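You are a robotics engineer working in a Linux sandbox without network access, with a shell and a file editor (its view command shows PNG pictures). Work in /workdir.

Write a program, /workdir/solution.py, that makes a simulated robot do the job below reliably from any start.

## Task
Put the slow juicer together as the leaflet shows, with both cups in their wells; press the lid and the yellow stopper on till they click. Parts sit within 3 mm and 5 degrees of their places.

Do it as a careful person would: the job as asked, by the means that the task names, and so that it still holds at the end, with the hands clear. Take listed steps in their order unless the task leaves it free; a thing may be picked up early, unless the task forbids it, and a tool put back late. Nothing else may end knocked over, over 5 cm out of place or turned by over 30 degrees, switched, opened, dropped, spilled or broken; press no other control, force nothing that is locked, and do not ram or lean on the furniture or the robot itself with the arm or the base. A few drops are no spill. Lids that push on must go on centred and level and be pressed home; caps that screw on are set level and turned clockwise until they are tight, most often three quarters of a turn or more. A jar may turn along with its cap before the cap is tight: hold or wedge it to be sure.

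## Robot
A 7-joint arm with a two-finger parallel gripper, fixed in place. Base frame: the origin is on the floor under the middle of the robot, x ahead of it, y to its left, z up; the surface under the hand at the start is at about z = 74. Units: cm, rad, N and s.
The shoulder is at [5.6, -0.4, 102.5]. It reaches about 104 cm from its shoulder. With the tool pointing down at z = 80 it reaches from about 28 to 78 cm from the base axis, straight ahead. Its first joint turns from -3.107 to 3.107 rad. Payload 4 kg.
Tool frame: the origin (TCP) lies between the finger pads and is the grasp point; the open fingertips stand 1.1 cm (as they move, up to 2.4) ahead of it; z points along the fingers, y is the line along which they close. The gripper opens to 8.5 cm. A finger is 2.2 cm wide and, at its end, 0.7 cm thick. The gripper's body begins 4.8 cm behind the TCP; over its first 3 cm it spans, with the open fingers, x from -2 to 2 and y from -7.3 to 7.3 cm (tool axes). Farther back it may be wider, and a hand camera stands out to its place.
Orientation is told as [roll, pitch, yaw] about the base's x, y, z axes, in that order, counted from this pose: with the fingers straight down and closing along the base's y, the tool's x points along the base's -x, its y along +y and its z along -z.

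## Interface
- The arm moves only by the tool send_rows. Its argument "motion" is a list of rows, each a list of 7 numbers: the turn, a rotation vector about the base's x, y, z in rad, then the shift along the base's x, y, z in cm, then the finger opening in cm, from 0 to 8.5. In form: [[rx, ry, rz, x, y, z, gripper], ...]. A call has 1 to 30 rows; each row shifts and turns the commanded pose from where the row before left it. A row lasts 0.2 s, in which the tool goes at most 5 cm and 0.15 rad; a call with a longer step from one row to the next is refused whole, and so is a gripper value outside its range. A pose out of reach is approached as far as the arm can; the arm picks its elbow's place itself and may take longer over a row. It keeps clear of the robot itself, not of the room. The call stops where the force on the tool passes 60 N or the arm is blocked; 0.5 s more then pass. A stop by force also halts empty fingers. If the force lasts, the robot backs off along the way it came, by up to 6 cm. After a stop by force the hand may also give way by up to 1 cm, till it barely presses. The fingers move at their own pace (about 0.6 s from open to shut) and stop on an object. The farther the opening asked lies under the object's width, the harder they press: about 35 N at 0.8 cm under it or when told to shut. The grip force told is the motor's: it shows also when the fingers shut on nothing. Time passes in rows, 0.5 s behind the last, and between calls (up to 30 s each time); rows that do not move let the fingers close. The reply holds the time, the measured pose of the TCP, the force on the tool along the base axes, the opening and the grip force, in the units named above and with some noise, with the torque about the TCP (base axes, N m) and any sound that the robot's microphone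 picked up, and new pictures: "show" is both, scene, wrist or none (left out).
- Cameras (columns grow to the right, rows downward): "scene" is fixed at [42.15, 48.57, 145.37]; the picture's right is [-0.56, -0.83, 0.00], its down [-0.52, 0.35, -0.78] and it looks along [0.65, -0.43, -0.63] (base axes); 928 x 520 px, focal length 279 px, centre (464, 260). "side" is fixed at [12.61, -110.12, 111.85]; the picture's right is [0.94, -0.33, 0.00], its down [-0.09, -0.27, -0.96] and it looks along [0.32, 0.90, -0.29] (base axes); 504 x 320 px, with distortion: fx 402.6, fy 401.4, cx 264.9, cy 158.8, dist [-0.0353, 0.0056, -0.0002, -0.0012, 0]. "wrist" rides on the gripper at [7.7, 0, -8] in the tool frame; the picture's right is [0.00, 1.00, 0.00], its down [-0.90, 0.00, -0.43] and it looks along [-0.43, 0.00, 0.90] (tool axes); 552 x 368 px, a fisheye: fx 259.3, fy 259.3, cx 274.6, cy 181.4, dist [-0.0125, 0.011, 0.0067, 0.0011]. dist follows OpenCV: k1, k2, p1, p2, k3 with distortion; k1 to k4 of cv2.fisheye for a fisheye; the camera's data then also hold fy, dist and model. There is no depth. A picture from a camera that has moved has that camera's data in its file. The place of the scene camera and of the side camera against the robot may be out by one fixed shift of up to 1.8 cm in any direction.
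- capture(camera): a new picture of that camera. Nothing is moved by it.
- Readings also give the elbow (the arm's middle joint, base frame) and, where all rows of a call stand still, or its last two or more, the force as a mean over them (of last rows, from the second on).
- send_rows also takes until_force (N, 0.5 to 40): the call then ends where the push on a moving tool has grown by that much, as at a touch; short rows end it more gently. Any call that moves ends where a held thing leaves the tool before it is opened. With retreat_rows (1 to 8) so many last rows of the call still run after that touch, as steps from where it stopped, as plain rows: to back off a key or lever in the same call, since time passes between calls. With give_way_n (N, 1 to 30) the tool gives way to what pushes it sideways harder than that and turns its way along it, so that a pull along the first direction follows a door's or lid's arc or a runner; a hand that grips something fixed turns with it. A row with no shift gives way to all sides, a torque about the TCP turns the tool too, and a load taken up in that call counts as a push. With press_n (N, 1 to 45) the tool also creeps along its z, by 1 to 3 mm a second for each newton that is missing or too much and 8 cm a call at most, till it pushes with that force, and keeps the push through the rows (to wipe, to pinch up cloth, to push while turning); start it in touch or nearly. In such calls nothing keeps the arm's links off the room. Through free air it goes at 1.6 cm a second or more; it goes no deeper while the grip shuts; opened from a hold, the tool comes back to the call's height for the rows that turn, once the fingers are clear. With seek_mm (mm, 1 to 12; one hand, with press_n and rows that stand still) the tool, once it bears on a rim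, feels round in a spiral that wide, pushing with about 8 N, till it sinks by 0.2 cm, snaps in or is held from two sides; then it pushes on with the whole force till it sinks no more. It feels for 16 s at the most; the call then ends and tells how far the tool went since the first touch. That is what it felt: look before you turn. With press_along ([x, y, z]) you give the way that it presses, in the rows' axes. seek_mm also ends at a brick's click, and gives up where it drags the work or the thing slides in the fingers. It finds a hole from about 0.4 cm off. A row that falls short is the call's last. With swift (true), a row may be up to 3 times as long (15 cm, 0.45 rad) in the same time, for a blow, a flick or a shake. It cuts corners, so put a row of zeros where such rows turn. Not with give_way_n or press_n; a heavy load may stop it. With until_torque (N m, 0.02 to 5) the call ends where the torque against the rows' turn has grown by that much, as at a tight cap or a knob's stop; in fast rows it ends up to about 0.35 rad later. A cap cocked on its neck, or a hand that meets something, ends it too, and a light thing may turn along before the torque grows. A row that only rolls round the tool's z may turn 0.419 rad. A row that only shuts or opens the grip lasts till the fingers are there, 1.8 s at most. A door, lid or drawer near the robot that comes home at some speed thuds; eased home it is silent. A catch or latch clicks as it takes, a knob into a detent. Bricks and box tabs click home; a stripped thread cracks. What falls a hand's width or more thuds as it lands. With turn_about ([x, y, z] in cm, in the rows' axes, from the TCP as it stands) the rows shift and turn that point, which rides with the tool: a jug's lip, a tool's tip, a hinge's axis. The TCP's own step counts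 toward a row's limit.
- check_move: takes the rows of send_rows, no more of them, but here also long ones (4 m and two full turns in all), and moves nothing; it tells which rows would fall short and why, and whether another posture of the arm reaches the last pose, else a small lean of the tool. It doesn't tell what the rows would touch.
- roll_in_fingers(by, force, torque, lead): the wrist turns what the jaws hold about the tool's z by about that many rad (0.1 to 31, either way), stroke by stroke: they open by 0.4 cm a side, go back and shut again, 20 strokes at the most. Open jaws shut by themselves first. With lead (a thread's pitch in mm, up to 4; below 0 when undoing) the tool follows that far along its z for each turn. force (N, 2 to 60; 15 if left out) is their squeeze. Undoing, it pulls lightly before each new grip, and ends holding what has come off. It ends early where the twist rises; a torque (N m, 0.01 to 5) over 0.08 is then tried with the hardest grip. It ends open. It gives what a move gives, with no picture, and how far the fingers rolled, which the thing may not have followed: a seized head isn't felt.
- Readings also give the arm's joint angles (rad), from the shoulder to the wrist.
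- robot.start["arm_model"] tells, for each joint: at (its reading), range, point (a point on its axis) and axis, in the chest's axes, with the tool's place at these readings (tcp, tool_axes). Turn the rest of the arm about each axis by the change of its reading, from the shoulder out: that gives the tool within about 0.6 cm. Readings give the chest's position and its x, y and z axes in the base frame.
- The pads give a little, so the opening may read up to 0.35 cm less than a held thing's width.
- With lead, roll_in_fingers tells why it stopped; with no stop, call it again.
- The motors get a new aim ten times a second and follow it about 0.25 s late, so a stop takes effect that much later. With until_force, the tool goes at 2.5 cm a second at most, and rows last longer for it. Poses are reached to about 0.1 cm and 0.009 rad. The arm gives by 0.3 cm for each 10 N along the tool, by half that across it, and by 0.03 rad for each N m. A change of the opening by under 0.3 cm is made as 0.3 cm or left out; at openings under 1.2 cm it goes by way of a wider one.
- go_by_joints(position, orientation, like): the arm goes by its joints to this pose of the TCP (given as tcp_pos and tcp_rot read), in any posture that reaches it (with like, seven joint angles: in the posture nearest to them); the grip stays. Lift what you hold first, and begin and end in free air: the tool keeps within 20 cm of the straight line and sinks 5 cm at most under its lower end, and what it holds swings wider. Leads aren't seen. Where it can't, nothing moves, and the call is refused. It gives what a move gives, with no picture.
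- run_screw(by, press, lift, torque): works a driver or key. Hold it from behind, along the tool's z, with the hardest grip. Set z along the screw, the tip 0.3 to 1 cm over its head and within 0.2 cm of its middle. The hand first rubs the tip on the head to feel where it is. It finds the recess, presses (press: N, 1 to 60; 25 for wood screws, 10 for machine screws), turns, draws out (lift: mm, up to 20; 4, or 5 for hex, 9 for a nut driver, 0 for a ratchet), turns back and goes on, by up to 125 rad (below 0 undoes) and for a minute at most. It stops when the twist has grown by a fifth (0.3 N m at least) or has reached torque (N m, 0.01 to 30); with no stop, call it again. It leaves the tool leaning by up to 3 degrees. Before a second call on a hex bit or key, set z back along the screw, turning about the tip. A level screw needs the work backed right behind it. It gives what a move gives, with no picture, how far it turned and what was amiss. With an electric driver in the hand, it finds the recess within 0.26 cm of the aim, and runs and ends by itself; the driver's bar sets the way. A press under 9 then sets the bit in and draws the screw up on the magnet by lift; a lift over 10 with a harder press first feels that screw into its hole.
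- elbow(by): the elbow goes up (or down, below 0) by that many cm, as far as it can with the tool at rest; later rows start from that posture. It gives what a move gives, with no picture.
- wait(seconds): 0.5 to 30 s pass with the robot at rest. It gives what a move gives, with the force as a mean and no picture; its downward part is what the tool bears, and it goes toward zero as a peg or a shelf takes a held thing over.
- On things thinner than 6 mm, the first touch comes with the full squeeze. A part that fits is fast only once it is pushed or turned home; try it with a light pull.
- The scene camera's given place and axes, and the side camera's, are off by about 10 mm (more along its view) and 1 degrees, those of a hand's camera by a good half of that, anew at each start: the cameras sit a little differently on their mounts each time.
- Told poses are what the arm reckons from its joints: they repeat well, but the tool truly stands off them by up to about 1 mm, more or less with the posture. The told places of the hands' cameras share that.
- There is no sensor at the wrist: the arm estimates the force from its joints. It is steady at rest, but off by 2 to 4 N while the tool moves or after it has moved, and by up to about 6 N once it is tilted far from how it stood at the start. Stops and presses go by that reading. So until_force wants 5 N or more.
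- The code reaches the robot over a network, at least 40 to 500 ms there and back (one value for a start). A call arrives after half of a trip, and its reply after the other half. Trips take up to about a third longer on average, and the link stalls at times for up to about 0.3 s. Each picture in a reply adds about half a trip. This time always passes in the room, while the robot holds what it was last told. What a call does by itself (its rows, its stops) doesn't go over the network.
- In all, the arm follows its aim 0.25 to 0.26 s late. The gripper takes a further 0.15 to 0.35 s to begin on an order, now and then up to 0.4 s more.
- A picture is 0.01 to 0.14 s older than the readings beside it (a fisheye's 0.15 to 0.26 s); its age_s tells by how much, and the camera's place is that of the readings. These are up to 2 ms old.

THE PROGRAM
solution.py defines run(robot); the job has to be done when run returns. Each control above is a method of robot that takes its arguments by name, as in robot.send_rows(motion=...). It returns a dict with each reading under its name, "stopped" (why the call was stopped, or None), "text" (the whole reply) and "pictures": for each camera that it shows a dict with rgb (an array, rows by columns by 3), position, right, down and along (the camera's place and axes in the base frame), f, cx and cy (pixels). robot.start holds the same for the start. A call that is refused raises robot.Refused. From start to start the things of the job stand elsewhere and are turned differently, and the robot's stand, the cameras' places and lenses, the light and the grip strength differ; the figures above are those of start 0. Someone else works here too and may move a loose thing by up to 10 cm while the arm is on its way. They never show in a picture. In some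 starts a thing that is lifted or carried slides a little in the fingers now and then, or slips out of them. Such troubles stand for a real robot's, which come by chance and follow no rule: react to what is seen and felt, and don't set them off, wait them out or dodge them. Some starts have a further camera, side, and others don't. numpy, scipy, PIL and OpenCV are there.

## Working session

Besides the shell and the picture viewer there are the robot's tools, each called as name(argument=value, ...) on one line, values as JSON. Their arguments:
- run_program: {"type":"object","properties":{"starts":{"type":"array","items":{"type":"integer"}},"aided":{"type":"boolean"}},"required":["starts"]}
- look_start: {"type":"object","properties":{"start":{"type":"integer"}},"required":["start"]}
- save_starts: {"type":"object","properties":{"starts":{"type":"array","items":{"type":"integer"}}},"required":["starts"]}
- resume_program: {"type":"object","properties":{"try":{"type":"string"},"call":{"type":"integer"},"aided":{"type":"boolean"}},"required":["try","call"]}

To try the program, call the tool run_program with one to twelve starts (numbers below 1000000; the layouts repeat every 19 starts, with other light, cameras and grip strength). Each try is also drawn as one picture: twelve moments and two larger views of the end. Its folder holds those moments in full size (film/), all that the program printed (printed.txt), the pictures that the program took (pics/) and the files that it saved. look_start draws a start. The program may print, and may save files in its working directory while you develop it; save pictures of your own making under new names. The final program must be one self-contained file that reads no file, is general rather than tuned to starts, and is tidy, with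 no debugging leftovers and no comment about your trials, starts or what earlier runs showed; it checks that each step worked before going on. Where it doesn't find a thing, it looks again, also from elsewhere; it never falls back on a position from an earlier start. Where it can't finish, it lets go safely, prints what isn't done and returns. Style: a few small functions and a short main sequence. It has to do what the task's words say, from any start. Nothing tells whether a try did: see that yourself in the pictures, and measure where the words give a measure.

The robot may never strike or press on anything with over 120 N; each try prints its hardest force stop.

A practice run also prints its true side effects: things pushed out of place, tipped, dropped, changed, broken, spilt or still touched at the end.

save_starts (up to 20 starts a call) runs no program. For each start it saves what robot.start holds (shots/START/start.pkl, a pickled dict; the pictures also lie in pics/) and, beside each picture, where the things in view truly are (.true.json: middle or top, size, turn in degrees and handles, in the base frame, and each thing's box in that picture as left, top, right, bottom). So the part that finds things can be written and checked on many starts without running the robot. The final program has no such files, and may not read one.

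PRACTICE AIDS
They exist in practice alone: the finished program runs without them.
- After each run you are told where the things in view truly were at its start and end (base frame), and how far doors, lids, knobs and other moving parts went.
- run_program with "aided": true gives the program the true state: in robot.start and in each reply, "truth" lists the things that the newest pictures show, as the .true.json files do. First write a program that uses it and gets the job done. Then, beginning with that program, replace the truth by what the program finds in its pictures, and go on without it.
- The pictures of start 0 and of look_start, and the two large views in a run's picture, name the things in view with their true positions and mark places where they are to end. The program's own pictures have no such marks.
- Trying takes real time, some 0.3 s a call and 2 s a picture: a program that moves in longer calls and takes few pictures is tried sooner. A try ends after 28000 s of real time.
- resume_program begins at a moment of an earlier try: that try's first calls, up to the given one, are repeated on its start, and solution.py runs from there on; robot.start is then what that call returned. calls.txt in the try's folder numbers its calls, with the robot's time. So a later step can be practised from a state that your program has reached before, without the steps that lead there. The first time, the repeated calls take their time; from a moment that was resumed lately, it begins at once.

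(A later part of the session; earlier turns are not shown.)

```bash
cd /workdir && ls && cat build.sh && wc -l src/* && cat src/a_base.py src/b_shapes.py
```

```text
build.sh
dev
pics
runs
shots
solution.py
src
start0
tools_truth.py
#!/bin/sh
cd /workdir; if [ "$1" = final ]; then cat src/[a-x]_*.py > solution.py; else cat src/[a-z]_*.py > solution.py; fi; python -c "import solution"; rm -rf __pycache__
  129 src/a_base.py
   72 src/b_shapes.py
  308 src/c_view.py
  237 src/d_arm.py
  242 src/e_job.py
   68 src/z_dev.py
 1056 total
"""Assembles the slow juicer. Lengths are in cm, angles in rad, poses are 4 x 4 matrices."""
import itertools
from dataclasses import dataclass

import cv2
import numpy as np
from numpy.linalg import inv, norm
from scipy.ndimage import maximum_filter
from scipy.optimize import least_squares
from scipy.spatial.transform import Rotation

TABLE = 74.0
TRAY = 0.4
SHOULDER = np.array([6.0, 0.0, 102.5])
UPPER_ARM, FOREARM = 42.1, 31.4
DOWN = np.diag([-1.0, 1.0, -1.0, 1.0])
SURE = 0.2
OVER_PARTS = 84.5
RANDOM = np.random.default_rng(0)


class Trouble(Exception):
    """A step did not work."""


# ---------------------------------------------------------------- geometry

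def frame(shift=(0, 0, 0), turn=(0, 0, 0)):
    """Pose (or stack of poses) from a shift and a rotation vector."""
    shift, turn = np.broadcast_arrays(np.array(shift, float), np.array(turn, float))
    pose = np.zeros(shift.shape[:-1] + (4, 4))
    pose[..., :3, :3] = Rotation.from_rotvec(turn.copy()).as_matrix()
    pose[..., :3, 3] = shift
    pose[..., 3, 3] = 1
    return pose


def spin(angle):
    return frame(turn=np.multiply.outer(angle, (0, 0, 1)))


def raised(pose, height):
    return frame(np.multiply.outer(height, (0, 0, 1))) @ pose


def backed(tool, distance):
    return tool @ frame(np.multiply.outer(distance, (0, 0, -1)))


def carry(pose, points):
    return points @ np.swapaxes(pose[..., :3, :3], -1, -2) + pose[..., None, :3, 3]


def rotvec(pose):
    return Rotation.from_matrix(pose[..., :3, :3]).as_rotvec()


def wrap(angle):
    return (angle + np.pi) % (2 * np.pi) - np.pi


def circle(radius, z, count, x=0.0):
    angle = (np.arange(count) + 0.5) * 2 * np.pi / count
    cos, sin, zero = np.cos(angle), np.sin(angle), np.zeros(count)
    return np.c_[x + radius * cos, radius * sin, z + zero, -sin, cos, zero]


def line(a, b):
    """Edge points from a to b, each with its direction."""
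    length = norm(b - a)
    count = int(2 + 1.2 * length)
    share = (np.arange(count)[:, None] + 0.8) / (count + 0.6)
    return np.c_[a + share * (b - a), np.tile((b - a) / length, (count, 1))]


def corners(box):
    return np.array(list(itertools.product(*np.reshape(box, (3, 2)))), float)


class Shape:
    """A turned profile of (radius, height) points, with boxes and further rings on it."""
    CELL = 0.05

    def __init__(self, profile, boxes=(), rings=()):
        self.profile = np.array(profile, float)
        self.radius, self.height = self.profile.max(0)
        self.boxes = [np.reshape(box, (3, 2)) for box in boxes]
        course = np.diff((self.profile @ (1, 1j))[np.arange(-1, len(profile) + 1) % len(profile)])
        sharp = abs(np.angle(course[1:] / course[:-1])) > 1
        edges = [circle(r, z, int(24 + 5 * r)) for r, z in self.profile[sharp] if r > 0]
        edges += [circle(r, z, int(24 + 5 * r), x) for r, z, x in rings]
        for box in boxes:
            edges += [line(a, b) for a, b in itertools.combinations(corners(box), 2)
                      if np.count_nonzero(a - b) == 1 and norm(a - b) > 0.75]
        self.fixed_edges = np.vstack(edges)
        self.skin = np.vstack([circle(*(a + share * (b - a)), int(2 + (a[0] + b[0]) * norm(b - a) / 4))[:, :3]
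                               for a, b in zip(self.profile, np.roll(self.profile, -1, 0)) for share in (0.3, 0.7)])
        self.hull = np.vstack([self.fixed_edges[::2, :3], self.skin[::2]])
        self.size = max(self.height, norm(self.hull[:, :2], axis=1).max())
        solid = np.zeros((600, 400), np.uint8)
        cv2.fillPoly(solid, [np.round((self.profile + (0, 6)) / self.CELL).astype(np.int32)], 1)
        outside, inside = (cv2.distanceTransform(m, cv2.DIST_L2, 5) for m in (1 - solid, solid))
        self.field = self.CELL * (outside - np.maximum(inside - 1, 0))

    def top(self, pose):
        return carry(pose, self.hull)[:, 2].max()

    def distance(self, points):
        """Signed distance of points, given in the shape's own frame."""
        column = np.minimum(np.hypot(points[..., 0], points[..., 1]) / self.CELL + 0.5, 399)
        row = np.clip((points[..., 2] + 6) / self.CELL + 0.5, 0, 599)
        result = self.field[row.astype(int), column.astype(int)]
        for box in self.boxes:
            result = np.minimum(result, np.maximum(box[:, 0] - points, points - box[:, 1]).max(-1))
        return result

    def edges(self, eye):
        """Sharp edges, and the outlines of the round faces as seen from eye."""
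        edges = [self.fixed_edges]
        for (r0, z0), (r1, z1) in zip(self.profile, self.profile[1:]):
            if z1 - z0 > 0.6 and min(r0, r1) > 0:
                cos = (r0 + (r1 - r0) / (z1 - z0) * (eye[2] - z0)) / (np.hypot(*eye[:2]) + 1e-6)
                for side in (-1, 1) if abs(cos) < 0.95 else ():
                    angle = np.arctan2(eye[1], eye[0]) + side * np.arccos(cos)
                    out = np.array([np.cos(angle), np.sin(angle)])
                    edges.append(line(np.r_[r0 * out, z0], np.r_[r1 * out, z1]))
        return np.vstack(edges)


# ---------------------------------------------------------------- the juicer

@dataclass
class Part:
    shape: Shape
    rim: tuple                # radius and height of the ring that shows best from above
    colour: tuple             # least and most of red over green, green over blue, and brightness
    seat: tuple = (0, 0)      # its place in the motor's frame: x and z
    grip: tuple = (0, 0, 0)   # fingertips' distance from its axis, their height, the lean of its wall
    width: float = 0          # what the fingers close on
    opening: float = 0        # opening to take it and to let go of it
    hover: float = 0          # height over its seat at which it is still clear of the juicer
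    onto: str = 'bowl'        # the part that guides it into its place
    turns: int = 0            # in how many ways it fits about its axis; 0 for any
    play: float = 0.3         # how far beside its place it may seem to sit
    clicks: bool = False
    soft: bool = False


CUP = Shape([(0, 0), (2.57, 0.1), (2.89, 8), (2.57, 8), (2.36, 0.4), (0, 0.4)])
POSTS = [(4.65, 5.05, -0.45, 0.45, 0.7, 4.6), (-5.05, -4.65, -0.45, 0.45, 0.7, 4.6),
         (-0.45, 0.45, 4.65, 5.05, 0.7, 4.6), (-0.45, 0.45, -5.05, -4.65, 0.7, 4.6)]
PARTS = {  # in the leaflet's order
    'motor': Part(
        Shape([(0, 0.5), (5.85, 0.5), (6, 1.2), (6, 5.3), (5.3, 10), (0.5, 10), (0.5, 13.7), (0.3, 13.9), (0, 13.9)],
              [(-13.2, 13.2, -6.2, 6.2, 0.49, 0.5), (-0.46, 0.46, 3.54, 4.46, 10, 10.65),
               (-1.07, 1.07, -4.46, -3.54, 10, 10.65)], [(2.95, 1.2, 9.7), (2.95, 1.2, -9.7)]),
        (5.3, 10), (0.2, 0.8, -0.1, 0.1, 0.4, 1.2), turns=1),
    'pulp cup': Part(
        CUP, (2.89, 8), (-0.12, 0.13, -0.05, 0.13, 0, 0.76), (-9.7, 0.8), (0, 5.3, 0), 5.65, 8, 1.8, 'motor'),
    'juice cup': Part(
        CUP, (2.89, 8), (-0.06, 0.09, -0.05, 0.09, 0.85, 2), (9.7, 0.8), (0, 5.3, 0), 5.65, 8, 1.8, 'motor'),
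    'bowl': Part(
        Shape([(0, 0), (5.86, 0.1), (5.9, 6), (5.5, 5.9), (5.5, 1.3), (1, 1.3), (1, 2.2), (0.58, 2.2), (0, 0.1)],
              [(5.8, 9.4, -1.25, 1.25, 1.9, 2.6), (-9, -5.8, -1.58, 1.58, 2.7, 3.4)], [(0.6, 3.4, 7.98)]),
        (5.9, 6), (-0.06, 0.07, -0.04, 0.07, 0.65, 1.3), (0, 10), (5.7, 3.5, 0), 0.5, 3, 5.1, 'motor', turns=1),
    'stopper': Part(
        Shape([(0, 0), (1.11, 0), (1.12, 1.85), (1.07, 2), (0, 2)]),
        (1.1, 1.95), (-0.05, 0.25, 0.14, 1, 0.6, 2), (7.98, 12.6), (0, 0.5, 0), 2.24, 4, 2, clicks=True, soft=True),
    'seal': Part(
        Shape([(1.04, 0.1), (1.88, 0), (1.89, 1.05), (1.04, 1)]),
        (1.89, 1.05), (0.11, 0.7, 0.09, 0.5, 0.5, 1.4), (0, 11.3), (0, 0.2, 0), 3.75, 4.8, 3.6, soft=True),
    'wiper': Part(
        Shape([(4.65, 4.6), (5.05, 4.6), (5.05, 5.8), (4.65, 5.8)], POSTS, [(4.65, 0.65, 0), (5.38, 0.68, 0)]),
        (5.05, 5.8), (-0.5, -0.12, 0.12, 0.5, 0.5, 1.4), (0, 11.3), (4.85, 4.85, 0), 0.4, 2, 5.2, turns=4, play=0.4),
    'strainer': Part(
        Shape([(2.95, 0), (3.3, 0), (4.3, 5.2), (4.55, 5.2), (4.55, 6.9), (4.05, 6.9), (4.05, 5.2)],
              rings=[(4.05, 5.2, 0)]),
        (4.55, 6.9), (-0.12, 0.09, -0.12, 0.09, 0.45, 0.95), (0, 11.3), (4.3, 5.95, 0), 0.6, 2, 3, play=0.18),
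    'auger': Part(
        Shape([(0, 0), (2.63, 0.15), (2.6, 3.8), (2.3, 5.2), (1.55, 6), (1.49, 7.42), (0, 7.42)]),
        (1.49, 7.42), (0.15, 0.35, 0.04, 0.22, 0.45, 0.9), (0, 11.3), (0, 6, 0), 3.15, 5, 4.2),
    'lid': Part(
        Shape([(6, 0), (6.36, 0), (6.4, 1.3), (5.8, 1.35), (5.8, 4.7), (2.2, 4.7), (2.2, 7.8), (1.68, 7.8),
               (1.68, 4.3), (5.5, 4.3)]),
        (5.8, 4.7), (-0.05, 0.1, -0.07, 0.07, 0.65, 1.3), (0, 15.1), (0, 5.1, 0), 4.35, 6.5, 2.5, clicks=True),
    'hopper': Part(
        Shape([(2.25, 0), (2.67, 0), (2.67, 1.75), (4.39, 3.6), (4.08, 3.6), (2.25, 1.8), (1.68, 1.77), (2.25, 1.4)],
              rings=[(2.25, 1.8, 0), (4.08, 3.6, 0)]),
        (4.39, 3.6), (-0.06, 0.1, -0.04, 0.1, 0, 0.8), (0, 21.5), (3.05, 2.35, 0.77), 0.4, 2, 2.6, 'lid'),
    'pusher': Part(
        Shape([(0, 0), (1.58, 0.2), (1.58, 4.4), (2.1, 4.4), (2.1, 4.8), (1.3, 5.2), (1.29, 7.95), (0, 8.2)]),
        (2.1, 4.8), (-0.05, 0.13, -0.03, 0.14, 0.85, 2), (0, 18.9), (0, 5.7, 0), 2.6, 4.5, 5.2, 'lid'),
}
FLOATING = 'wiper', 'strainer'


def seat(name):
    x, z = PARTS[name].seat
    return frame((x, 0, z))
```

```bash
cd /workdir && cat src/c_view.py
```

```text
def finger_lead(opening):
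    """How far the fingertips stand ahead of the TCP."""
    return np.sqrt(5.715 ** 2 - (opening / 2 - 0.55) ** 2) - 3.27


def finger_boxes(opening):
    """Corner points of the parts of both fingers in the tool frame."""
    y, z = opening / 2, finger_lead(opening)
    boxes = [corners(box) for box in ((-1.1, 1.1, y, y + 0.75, z - 1.2, z),
                                      (-1.1, 1.1, y, y + 1.4, z - 3.8, z - 1.2),
                                      (-1.4, 1.4, y - 0.2, y + 2.4, z - 7, z - 3.8),
                                      (-1.4, 1.4, y, 5.3 + y / 2, -7, z - 5.2))]
    return boxes + [box * (1, -1, 1) for box in boxes]


# ---------------------------------------------------------------- seeing

class View:
    """A picture of the wrist camera. mount corrects the camera's told place."""

    def __init__(self, picture, tool, opening, mount, held):
        self.picture, self.tool, self.mount = picture, tool, mount
        self.load = {name: tool @ place for name, place in held.items()}
        self.told = np.eye(4)
        self.told[:3] = np.transpose([picture[k] for k in ('right', 'down', 'along', 'position')])
        self.rgb = cv2.GaussianBlur(np.sqrt(picture['rgb'].astype(np.float32) / 255 + 0.02), (0, 0), 0.8)
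        gx, gy = (cv2.Sobel(self.rgb, -1, 1 - k, k) / 8 for k in (0, 1))
        self.slopes = gx, gy
        self.brightness = np.median(self.rgb[:220, 80:-80], (0, 1)).mean()
        xx, yy, xy = (cv2.GaussianBlur((a * b).sum(2), (0, 0), 0.7) for a, b in ((gx, gx), (gy, gy), (gx, gy)))
        self.grain = np.percentile((xx + yy)[:220, 80:-80], 30)
        self.direction = (xx - yy + 2j * xy) / (xx + yy + 1e-4 + 6 * self.grain)
        free = np.zeros(xx.shape, np.uint8)
        cv2.circle(free, (int(picture['cx']), int(picture['cy'])), 280, 1, -1)
        for box in finger_boxes(opening):
            pixels = self.project(carry(inv(self.camera()) @ tool, box))
            cv2.fillConvexPoly(free, cv2.convexHull(np.int32(np.c_[pixels.real, pixels.imag])), 0)
        self.free = cv2.erode(free, np.ones((7, 7), np.uint8), borderValue=0) > 0
        self.direction *= self.free

    def camera(self):
        return self.told @ self.mount

    def project(self, points):
        """Pixels, as column + i row, of points in the camera's frame."""
        across = points[..., 0] + 1j * points[..., 1]
        radius = abs(across) + 1e-9
        angle = np.arctan2(radius, points[..., 2])
        bent = angle * np.polyval([*self.picture['dist'][::-1], 1], angle ** 2)
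        return self.picture['cx'] + 1j * self.picture['cy'] + across * (self.picture['f'] * bent / radius)

    def pixels(self, pose, points):
        return self.project(carry(inv(self.camera()) @ pose, points))

    def normals(self, pose, edges):
        step = self.pixels(pose, edges[:, :3] + 0.01 * edges[:, 3:]) - self.pixels(pose, edges[:, :3])
        return 1j * step / (abs(step) + 1e-12)

    @staticmethod
    def at(image, pixels):
        return image[np.clip(pixels.imag + 0.5, 0, image.shape[0] - 1).astype(int),
                     np.clip(pixels.real + 0.5, 0, image.shape[1] - 1).astype(int)]

    def sees(self, pose, points, things):
        """Which points are in the picture and hidden by neither the fingers nor things."""
        seen = self.at(self.free, self.pixels(pose, points))
        start = carry(pose, points[seen])
        ray = self.camera()[:3, 3] - start
        length = norm(ray, axis=1, keepdims=True)
        steps = np.arange(0.3, 22, 0.2)
        path = start[:, None] + (ray / length)[:, None] * np.minimum(steps, length)[..., None]
        clear = np.ones(len(start), bool)
        for name, other in {**self.load, **things}.items():
            if len(start) and norm(path[:, ::10] - other[:3, 3], axis=-1).min() < 16:
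                clear &= (PARTS[name].shape.distance(carry(inv(other), path)) > np.where(steps < 2, -0.04, 0)).all(1)
        seen[seen] = clear
        return seen

    def edges(self, group, pose, things):
        """The visible edges of a group of parts (name: place in the group), in the group's frame."""
        edges = []
        for name, place in group.items():
            own = PARTS[name].shape.edges((inv(pose @ place) @ self.camera())[:3, 3])
            edges.append(np.c_[carry(place, own[:, :3]), own[:, 3:] @ place[:3, :3].T])
        edges = np.vstack(edges)
        return edges[self.sees(pose, edges[:, :3], {**things, **{name: pose @ place for name, place in group.items()}})]

    def nearest_edges(self, pixels, normals, reach):
        """Distance along each normal to the picture's best edge, and that edge's weight."""
        offsets = np.arange(-reach, reach + 0.1, 0.25)
        where = pixels[:, None] + offsets * normals[:, None]
        gx, gy = (cv2.remap(g, np.float32(where.real), np.float32(where.imag), cv2.INTER_LINEAR) for g in self.slopes)
        slope = norm(gx * normals.real[:, None, None] + gy * normals.imag[:, None, None], axis=-1)
        slope = cv2.GaussianBlur(slope, (9, 1), 1.6, borderType=cv2.BORDER_REPLICATE)
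        peak = (slope[:, 1:-1] > slope[:, :-2]) & (slope[:, 1:-1] >= slope[:, 2:])
        best = (slope[:, 1:-1] * peak / (1 + (offsets[1:-1] / 2) ** 2)).argmax(1) + 1
        before, top, after = (slope[np.arange(len(best)), best + k] for k in (-1, 0, 1))
        offset = offsets[best] + np.clip(0.125 * (before - after) / (before - 2 * top + after - 1e-9), -0.2, 0.2)
        return offset, peak.any(1) * top ** 2 / (top ** 2 + 2e-4 + 12 * self.grain)


def agreement(views, edges, pose, poses):
    """How well the pictures show these edges (-1 to 1) for each of the poses near pose."""
    total = 0
    for view, seen in zip(views, edges):
        found = view.at(view.direction, view.pixels(poses, seen[:, :3]))
        total = total + (found * view.normals(pose, seen).conj() ** 2).real.sum(-1)
    return total / (sum(map(len, edges)) + 8)


def alone(name):
    return {name: np.eye(4)}


def match(views, group, pose, things):
    return agreement(views, [view.edges(group, pose, things) for view in views], pose, pose)


def fitness(views, group, pose, things):
    """The share of the visible edges that the pictures show just where they should be."""
    hits = []
    for view in views:
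        edges = view.edges(group, pose, things)
        if len(edges):
            pixels, normals = view.pixels(pose, edges[:, :3]), view.normals(pose, edges)
            offset, weight = view.nearest_edges(pixels, normals, 2.5)
            along = (view.at(view.direction, pixels + offset * normals) * normals.conj() ** 2).real
            hits += list(weight * np.maximum(along, 0) * np.exp(-offset ** 2))
    return sum(hits) / (len(hits) + 8)


def moved(pose, pivot, change):
    return pivot @ frame(change[..., :3], change[..., 3:]) @ inv(pivot) @ pose


def search(views, group, pose, things, spread, pivot=None):
    """The best pose near pose; spread tells how far it may be off along and about the pivot's axes."""
    pivot = pose if pivot is None else pivot
    edges = [view.edges(group, pose, things) for view in views]
    trials = np.zeros((1, 6))
    for scale, count in ((1, 700), (0.3, 25), (0.1, 15)):
        trials = np.vstack([trials, np.repeat(trials, count, 0) + scale * RANDOM.normal(size=(count * len(trials), 6))])
        trials *= np.greater(spread, 0)
        worth = agreement(views, edges, pose, moved(pose, pivot, trials * spread)) - 0.005 * (trials ** 2).sum(1)
        trials = trials[np.argsort(-worth)[:15]]
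    return moved(pose, pivot, trials[0] * spread)


def refine(views, group, pose, things, spread, pivot=None, mount_spread=(0,) * 6, reaches=(2.5, 2, 1.5, 1.5)):
    """Fits the pose, and if asked the camera's mount, to the edges in the pictures."""
    pivot = pose if pivot is None else pivot
    spread, mount = np.r_[spread, mount_spread], views[0].mount
    free, first_mount = np.flatnonzero(spread), mount.copy()
    edges = [view.edges(group, pose, things) for view in views]
    sights = [(view, seen, view.normals(pose, seen)) for view, seen in zip(views, edges) if len(seen)]

    def apply(values):
        change = np.zeros(12)
        change[free] = values * spread[free]
        mount[:] = first_mount @ frame(change[6:9], change[9:])
        return moved(pose, pivot, change[:6])

    def along_normals(values):
        now = apply(values)
        return np.concatenate([(view.pixels(now, seen[:, :3]) / normals).real for view, seen, normals in sights])

    values = np.zeros(len(free))
    for reach in reaches if sights else ():
        now, base = apply(values), along_normals(values)
        offset, weight = np.hstack([view.nearest_edges(view.pixels(now, seen[:, :3]), normals, reach)
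                                    for view, seen, normals in sights])
        slope = np.transpose([(along_normals(values + step) - base) / 0.01 for step in 0.01 * np.eye(len(free))])
        step = np.zeros(len(free))
        for _ in range(4):
            weighted = slope.T * weight / (1 + ((offset - slope @ step) / (0.3 * reach)) ** 2)
            step = np.linalg.solve(weighted @ slope + np.eye(len(free)), weighted @ offset - values)
        values = values + step
    return apply(values)


def fit(views, group, pose, things, spread, pivot=None):
    pose = refine(views, group, search(views, group, pose, things, spread, pivot), things, spread, pivot)
    return pose, fitness(views, group, pose, things)


def colour_error(views, name, pose, things):
    """How far the colour of what stands at pose lies outside that of the part."""
    part = PARTS[name]
    rgb = np.vstack([view.at(view.rgb, view.pixels(pose, part.shape.skin[view.sees(pose, part.shape.skin, {**things, name: pose})]))
                     / view.brightness for view in views])
    if not len(rgb):
        return 0
    light = rgb.mean(1, keepdims=True)
    colour = np.median(np.c_[-np.diff(rgb) / light, light], 0)
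    return abs(colour - np.clip(colour, part.colour[::2], part.colour[1::2])) @ (3, 3, 1.5)


def rim_places(views, name, level, centre, radius):
    """Places on the table around centre where the pictures show a ring like the part's rim, best first."""
    step = np.mean([view.camera()[2, 3] - level for view in views]) / 100
    offsets = np.arange(-radius, radius, step)
    grid = np.dstack([*np.meshgrid(centre[0] + offsets, centre[1] + offsets), np.full((len(offsets),) * 2, level)])
    away = norm((grid - SHOULDER)[..., :2], axis=-1)
    within = (away > 22) & (away < 98)
    ring = np.float32(grid[within][:, None] + circle(*PARTS[name].rim, 14)[:, :3])
    total, count = 0, 8
    for view in views:
        pixels = view.pixels(np.eye(4), ring)
        course = np.roll(pixels, 1, 1) - np.roll(pixels, -1, 1)
        total = total - (view.at(view.direction, pixels) * course.conj() / course).real.sum(1)
        count = count + view.at(view.free, pixels).sum(1)
    score = np.zeros(within.shape)
    score[within] = total / count
    peaks = (score == maximum_filter(score, 5)) & (score > 0.15)
    return grid[peaks][np.argsort(-score[peaks])]


def best_turn(views, name, pose, things):
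    """Turns a part that is not round about its axis to suit the pictures."""
    turns = PARTS[name].turns
    if not turns:
        return pose
    options = pose @ spin(np.arange(0, 2 * np.pi / turns, 0.06))
    return max(options, key=lambda option: agreement(views, [PARTS[name].shape.fixed_edges] * len(views), option, option))


def locate(views, name, pose, things, spread):
    """Fits a part near pose; gives its pose and how sure that is."""
    tilt = 0.08 * (pose[2, 2] < 0.9999)
    pose, sure = fit(views, alone(name), pose, things, (spread, spread, 0.15, tilt, tilt, 0.08 * bool(PARTS[name].turns)))
    return pose, sure - colour_error(views, name, pose, things)


def overlap(name, pose, things):
    return any(PARTS[other].shape.radius + PARTS[name].shape.radius - 1 > norm((pose - at)[:2, 3])
               for other, at in things.items() if other != name)


def find(views, names, things, centre=(45, 0), radius=70, doubted=()):
    """Finds the named parts standing on the table, apart from each other and from the known things.

    doubted lists names and poses that a closer look did not bear out; these count for less.
    """
    def doubt(name, pose):
        return 0.15 * sum(name == other and norm((pose - at)[:2, 3]) < 2 for other, at in doubted)

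    options = []
    for name in names:
        poses = [pose for pose in frame(rim_places(views, name, TABLE + TRAY / 2, centre, radius)[:40])
                 if not overlap(name, pose, things)]
        poses.sort(key=lambda pose: doubt(name, pose) + colour_error(views, name, pose, {}) - match(views, alone(name), pose, {}))
        options += [(name, *locate(views, name, best_turn(views, name, pose, things), things, 0.3)) for pose in poses[:3]]
    found = {}
    for name, pose, sure in sorted(options, key=lambda option: doubt(*option[:2]) - option[2]):
        if sure - doubt(name, pose) > SURE and name not in found and not overlap(name, pose, found):
            found[name] = pose
    return found


def calibrate(views, motor):
    """Corrects the camera's mount, so that all pictures agree on the motor; gives the motor's pose."""
    mount, points = views[0].mount, PARTS['motor'].shape.fixed_edges[::4, :3]
    good = [view for view in views if view.at(view.free, view.pixels(motor, points)).mean() > 0.7]
    seen = [view.pixels(fit([view], alone('motor'), motor, {}, (1, 1, 0.7, 0, 0, 0.03))[0], points) for view in good]

    def misses(values):
        mount[:] = frame(values[:3], values[3:6])
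        pose = motor @ frame(values[6:9], (0, 0, values[9]))
        miss = np.concatenate([view.pixels(pose, points) - pixels for view, pixels in zip(good, seen)])
        return np.r_[miss.real, miss.imag, values[:6] * (1, 1, 1, 50, 50, 50)]

    values = least_squares(misses, np.zeros(10), loss='cauchy', x_scale='jac').x
    mount[:] = frame(values[:3], values[3:6])
    motor = motor @ frame(values[6:9], (0, 0, values[9]))
    for _ in range(2):
        motor = refine(views, alone('motor'), motor, {}, (0.5, 0.5, 0.3, 0, 0, 0.02), mount_spread=[0.5] * 3 + [0.01] * 3)
    return max(motor @ spin((0, np.pi)), key=lambda pose: match(views, alone('motor'), pose, {}))


def in_hand(view, name, held, width):
    """Where a part now sits in the fingers. It may have slid, or turned about the line along which they close."""
    part, turn = PARTS[name], frame(turn=rotvec(held))
    squeeze = min(width / part.width, 1) if part.soft else 1
    group = {name: turn.T @ np.diag([1.17 - 0.17 * squeeze, squeeze, 1, 1]) @ turn}
    pads, pose = backed(view.tool, 0.7 - finger_lead(width)), view.tool @ held
    slid = [(raised(pose, -drop), (0.1, 0.08, 0.15, 0.015, 0.02, 0.015)) for drop in np.arange(0, 1.6, 0.25)]
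    turned = [(moved(pose, pads, np.r_[0, 0, 0, 0, angle, 0]), (0.6, 0.2, 0.6, 0.05, 0.1, 0.06))
              for angle in (0, *np.arange(-1.2, 1.3, 0.15))]

    def worth(option):
        change = inv(pads) @ option[0] @ inv(pose) @ pads
        across, (roll, pitch, yaw) = norm(change[:2, 3]), rotvec(change)
        return (option[1] - min(0.3 * across, 0.05) - min(0.6 * norm((roll, pitch, yaw)), 0.04)
                - 0.03 * norm(change[:3, 3]) - 0.08 * abs(pitch))

    options = [fit([view], group, start, {}, spread, pads) for start, spread in slid + turned]
    return inv(view.tool) @ max(options, key=worth)[0]


def find_juicer(views, built, motor):
    """The motor's pose, and how sure that is, when it has been moved with the parts built into it."""
    top = next(name for name in ('lid', 'bowl', 'motor') if name in built)
    options = []
    for place in rim_places(views, top, TABLE + PARTS[top].seat[1], motor[:2, 3], 14)[:4]:
        pose = best_turn(views, 'motor', frame((*place[:2], TABLE)), {})
        pose = pose @ spin(np.pi * (pose[:3, 0] @ motor[:3, 0] < 0))
        options.append(fit(views, built, pose, {}, (0.4, 0.4, 0.1, 0, 0, 0.06)))
    return max(options, key=lambda option: option[1], default=(None, 0))
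```

```bash
cd /workdir && cat src/d_arm.py
```

```text
# ---------------------------------------------------------------- moving

def hand(opening):
    """Points all over the fingers, the gripper's body, the cameras and the wrist, in the tool frame."""
    boxes = finger_boxes(opening) + [corners(box) for box in (
        (-2, 2, -4.3, 4.3, -8, -4.8), (-3.8, 3.8, -4.3, 4.3, -15, -8), (3, 9.7, -2.2, 2.2, -11, -6),
        (3, 7.5, -4.5, 4.5, -19, -13), (-4.6, 4.6, -4.6, 4.6, -25, -15), (-5, 5, -5, 5, -36, -25))]
    shares = np.array(list(itertools.product(np.linspace(0, 1, 4), repeat=3)))
    return np.vstack([box[0] + shares * (box[-1] - box[0]) for box in boxes])


def azimuth(pose):
    return np.arctan2(pose[..., 1, 3] - SHOULDER[1], pose[..., 0, 3] - SHOULDER[0])


def posture(tool):
    """With the elbow up: the wrist's distance from the shoulder, its bend and its twist, and the upper arm's lean."""
    reach = backed(tool, 31)[..., :3, 3] - SHOULDER
    length = norm(reach, axis=-1, keepdims=True)
    up = (0, 0, 1) - reach * reach[..., 2:] / length ** 2
    cos = np.clip((length ** 2 + FOREARM ** 2 - UPPER_ARM ** 2) / (2 * length * FOREARM), -1, 1)
    forearm = cos * reach / length - np.sqrt(1 - cos ** 2) * up / norm(up, axis=-1, keepdims=True)
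    x, y, z = np.einsum('...i,...ij->j...', forearm, tool[..., :3, :3])
    lean = ((reach - FOREARM * forearm) * reach)[..., :2].sum(-1) / norm(reach[..., :2], axis=-1) / UPPER_ARM
    return length[..., 0], np.arccos(z), np.arctan2(y, x), lean


def eased(tools):
    """Leans the hand outward about the TCP wherever the arm could not reach otherwise."""
    for _ in range(40):
        length, bend, *_ = posture(tools)
        lean = 0.02 * ((length > 72) | (bend > 1.93))
        pivot = frame(tools[..., :3, 3]) @ spin(azimuth(tools))
        tools = pivot @ frame(turn=np.multiply.outer(lean, (0, -1, 0))) @ inv(pivot) @ tools
    return tools


def arc(start, goal):
    """Poses from start to goal that swing about the base and never wind up the wrist."""
    ends = []
    for tool in (start, goal):
        twist = posture(tool)[2]
        swivel = twist + wrap(np.arctan2(-tool[0, 1], tool[1, 1]) - azimuth(tool) - np.pi - twist)
        tilt = rotvec(spin(-swivel - azimuth(tool) - np.pi) @ tool @ DOWN)
        ends.append([azimuth(tool), norm((tool[:3, 3] - SHOULDER)[:2]), tool[2, 3], swivel, *tilt])
    angle, radius, height, swivel, *tilt = np.abs(np.subtract(*ends))
    count = 2 + int(max(norm((ends[0][1] * angle, radius)) / 3, (angle + swivel + norm(tilt)) / 0.13))
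    return np.array([frame((*SHOULDER[:2], height), (0, 0, angle)) @ frame((radius, 0, 0), (0, 0, np.pi + swivel))
                     @ frame(turn=tilt) @ DOWN for angle, radius, height, swivel, *tilt in np.linspace(*ends, count)])


def viewpoint(point, distance, swivel, tilt):
    """A tool pose from which the camera looks at point."""
    at = frame(point)
    return eased(at @ spin(azimuth(at) + np.pi + swivel) @ frame(turn=(0, tilt, 0)) @ DOWN
                 @ frame((0.225 * distance - 7.7, 0, 8 - 0.974 * distance)))


class Arm:
    """The robot, with what it holds and the things that it has to keep clear of."""

    def __init__(self, robot, things):
        self.robot, self.things = robot, things
        self.mount, self.opening, self.held, self.clicked = np.eye(4), 8.5, {}, False
        self.read(robot.start)

    def read(self, reply):
        self.reply, self.width = reply, reply['gripper_width']
        self.pose = frame(reply['tcp_pos'], Rotation.from_euler('xyz', reply['tcp_rot']).as_rotvec()) @ DOWN
        self.clicked |= 'snap' in reply['text']

    def call(self, control, **arguments):
        try:
            self.read(getattr(self.robot, control)(**arguments))
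        except self.robot.Refused as refusal:
            raise Trouble(f'the robot refused a move: {refusal}') from refusal

    def swing_to(self, tool):
        """Goes to a pose high in the air by the joints, which brings the arm into its usual posture."""
        self.call('go_by_joints', position=tool[:3, 3].tolist(), like=[float(azimuth(tool)), 0.3, 0, 1.5, 0, 1.1, 0],
                  orientation=Rotation.from_matrix((tool @ DOWN)[:3, :3]).as_euler('xyz').tolist())

    def go(self, *poses, step=4.0, **options):
        """Moves through the poses; tells whether it got to the end."""
        rows = []
        for before, pose in zip([self.pose, *poses], poses):
            change = np.r_[rotvec(pose @ inv(before)), (pose - before)[:3, 3]]
            count = 1 + int(max(norm(change[:3]) / 0.145, norm(change[3:]) / step))
            rows += count * [[*map(float, change / count), float(self.opening)]]
        for first in range(0, len(rows), 30):
            self.call('send_rows', motion=rows[first:first + 30], **options)
            if self.reply['stopped'] or 'out of reach' in self.reply['text']:
                return False
        return True

    def settle(self, goal):
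        """Goes to a pose in free air, and takes out what the arm misses it by."""
        for _ in range(3):
            self.go(goal, step=1.5)
            if norm((self.pose - goal)[:3, 3]) < 0.07:
                break

    def grip(self, opening):
        self.opening = opening
        self.go(self.pose)

    def stir(self, centre):
        """Circles in towards centre, which nudges a loose ring round the load until the two are concentric."""
        self.go(centre, step=0.5, until_force=8)
        if abs(self.pose[2, 3] - centre[2, 3]) < 0.3:
            spiral = np.linspace(0.65, 0.3, 29) * np.exp(0.63j * np.arange(29))
            self.go(*frame(np.c_[spiral.real, spiral.imag, np.zeros(29)]) @ centre)
            self.settle(centre)

    def lower(self, goal, slack):
        """Lowers the load to goal, feeling round for the hole if it bears early; gives the height that is left."""
        for _ in range(2):
            self.go(raised(goal, -0.4), step=0.3, until_force=6)
            if self.pose[2, 3] - goal[2, 3] < slack:
                break
        else:
            self.call('send_rows', motion=[[0] * 6 + [self.opening]] * 3, press_n=8, seek_mm=4, press_along=[0, 0, -1])
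        return self.pose[2, 3] - goal[2, 3]

    def press(self):
        """Presses down, a little harder each time, until there is a click."""
        for _ in range(14):
            if self.clicked or self.reply['contact_force'][2] > 40:
                break
            self.go(raised(self.pose, -0.25))

    def shortfall(self, tools):
        """By how much the hand and its load would have to rise to pass over everything."""
        points = carry(tools, np.vstack([hand(self.opening)] + [carry(place, PARTS[name].shape.hull)
                                                                for name, place in self.held.items()]))
        roof = OVER_PARTS
        for name, pose in self.things.items():
            shape = PARTS[name].shape
            beside = norm(points[..., :2] - pose[:2, 3], axis=-1) - shape.radius - 4
            roof = np.maximum(roof, shape.top(pose) + 1.7 - 1.5 * np.maximum(beside, 0))
        return np.maximum((roof - points[..., 2]).max(-1), 0)

    def above(self, tool):
        return raised(tool, self.shortfall(tool))

    def standoff(self, tool):
        """The nearest pose straight back from tool at which the hand is over everything."""
        options = backed(tool, np.arange(4, 30))
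        return options[self.shortfall(options).argmin()]

    def travel(self, goal):
        """Rises, swings over everything and comes down at goal."""
        path = arc(self.pose, goal)
        height = path[:, 2, 3] + self.shortfall(path)
        height = np.minimum(np.maximum.accumulate(height), np.maximum.accumulate(height[::-1])[::-1])
        path = eased(raised(path, height - path[:, 2, 3]))
        if not self.go(*path, path[-1], eased(goal)):
            reason = self.reply['stopped']
            if not reason:
                self.swing_to(eased(raised(self.pose, 10)))
            raise Trouble(f'the arm was stopped on its way: {reason or "out of reach"}')
        _, lean, swivel, *_ = self.reply['joint angles']
        if lean > 0.2 and abs(swivel) > 0.6:
            self.call('elbow', by=30)

    def look(self):
        return View(self.robot.capture(camera='wrist')['pictures']['wrist'], self.pose, self.width, self.mount, self.held)

    def look_from(self, tools):
        views = []
        for tool in tools:
            self.travel(self.above(tool))
            views.append(self.look())
        return views

    def look_at(self, tool):
        """Two views of what lies between the fingers at the pose tool."""
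        near = self.standoff(tool)
        side = 7 * np.sign(near[2, 1] + 0.01 * (SHOULDER - near[:3, 3]) @ near[:3, 1])
        return self.look_from([near @ frame((0, side, -2)), near])


# ---------------------------------------------------------------- choosing a grasp

SPINS = 48


def grasps(name):
    """Tool poses in the part's frame: a row for each way to hold it, a column for each turn about its axis."""
    part = PARTS[name]
    radius, height, lean = part.grip
    ways = [frame((0, side * radius, height + 1.1 * abs(np.sin(pitch))), (-side * lean, 0, 0))
            @ backed(frame(turn=(0, pitch, 0)) @ DOWN, finger_lead(part.width))
            for side in ((1, -1) if radius else (1,)) for pitch in (0, 0.15, -0.15, 0.3, -0.3, 0.45, 0.6)]
    return spin(np.arange(SPINS) * 2 * np.pi / SPINS) @ np.array(ways)[:, None]


def cost(tools, opening, things):
    """How awkward tool poses are for the arm, and how near they bring the hand to the table or to things."""
    total = 3 * (1 + tools[..., 2, 2])
    for pose in (tools, raised(tools, 3)):
        length, bend, twist, lean = posture(pose)
        shares = np.array([(length - 49.5) / 22.5, (bend - 1.08) / 0.85, twist / 2.6])
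        total = total + 0.03 * twist ** 2 + (shares ** 24).sum(0) + 2 * np.maximum(0.1 - lean, 0)
    points = hand(opening)
    margin = np.float32(np.minimum(0.6 + 0.2 * (finger_lead(opening) - points[:, 2]), 2.5))
    for back in (0, 3, 8):
        cloud = np.float32(carry(backed(tools, back), points))
        total = total + 5 * np.maximum(0.5 - ((cloud[..., 2] - TABLE - TRAY) / margin).min(-1), 0) ** 2
        for name, pose in things.items():
            shape = PARTS[name].shape
            near = np.nonzero((abs(cloud[..., 0] - pose[0, 3]) < shape.size + 2.5) & (abs(cloud[..., 1] - pose[1, 3]) < shape.size + 2.5)
                              & (cloud[..., 2] < shape.top(pose) + 2.5))
            room = np.ones(total.shape)
            np.minimum.at(room.reshape(-1), np.ravel_multi_index(near[:-1], total.shape),
                          shape.distance(carry(inv(pose), cloud[near])) / margin[near[-1]])
            total = total + 5 * (1 - room) ** 2
    return total


def choose_grasp(name, things):
    """The grasp that suits both taking the part and putting it in its seat."""
    part, options = PARTS[name], grasps(name)
    others = {other: pose for other, pose in things.items() if other != name}
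    taking = cost(things[name] @ options, part.opening, others)
    putting = cost(raised(things['motor'] @ seat(name) @ options, 0.5), part.opening, others)
    putting = np.min([np.roll(putting, k, 1) for k in range(0, SPINS, SPINS // (part.turns or SPINS))], 0)
    return things[name] @ options[np.unravel_index((taking + putting).argmin(), taking.shape)]


def choose_turn(name, place, held, things):
    """The part's place in the motor's frame, turned as best suits the way it is held."""
    count = PARTS[name].turns or SPINS
    options = place @ spin(np.arange(count) * 2 * np.pi / count)
    return options[cost(raised(things['motor'] @ options @ inv(held), 0.5), PARTS[name].opening, things).argmin()]
```

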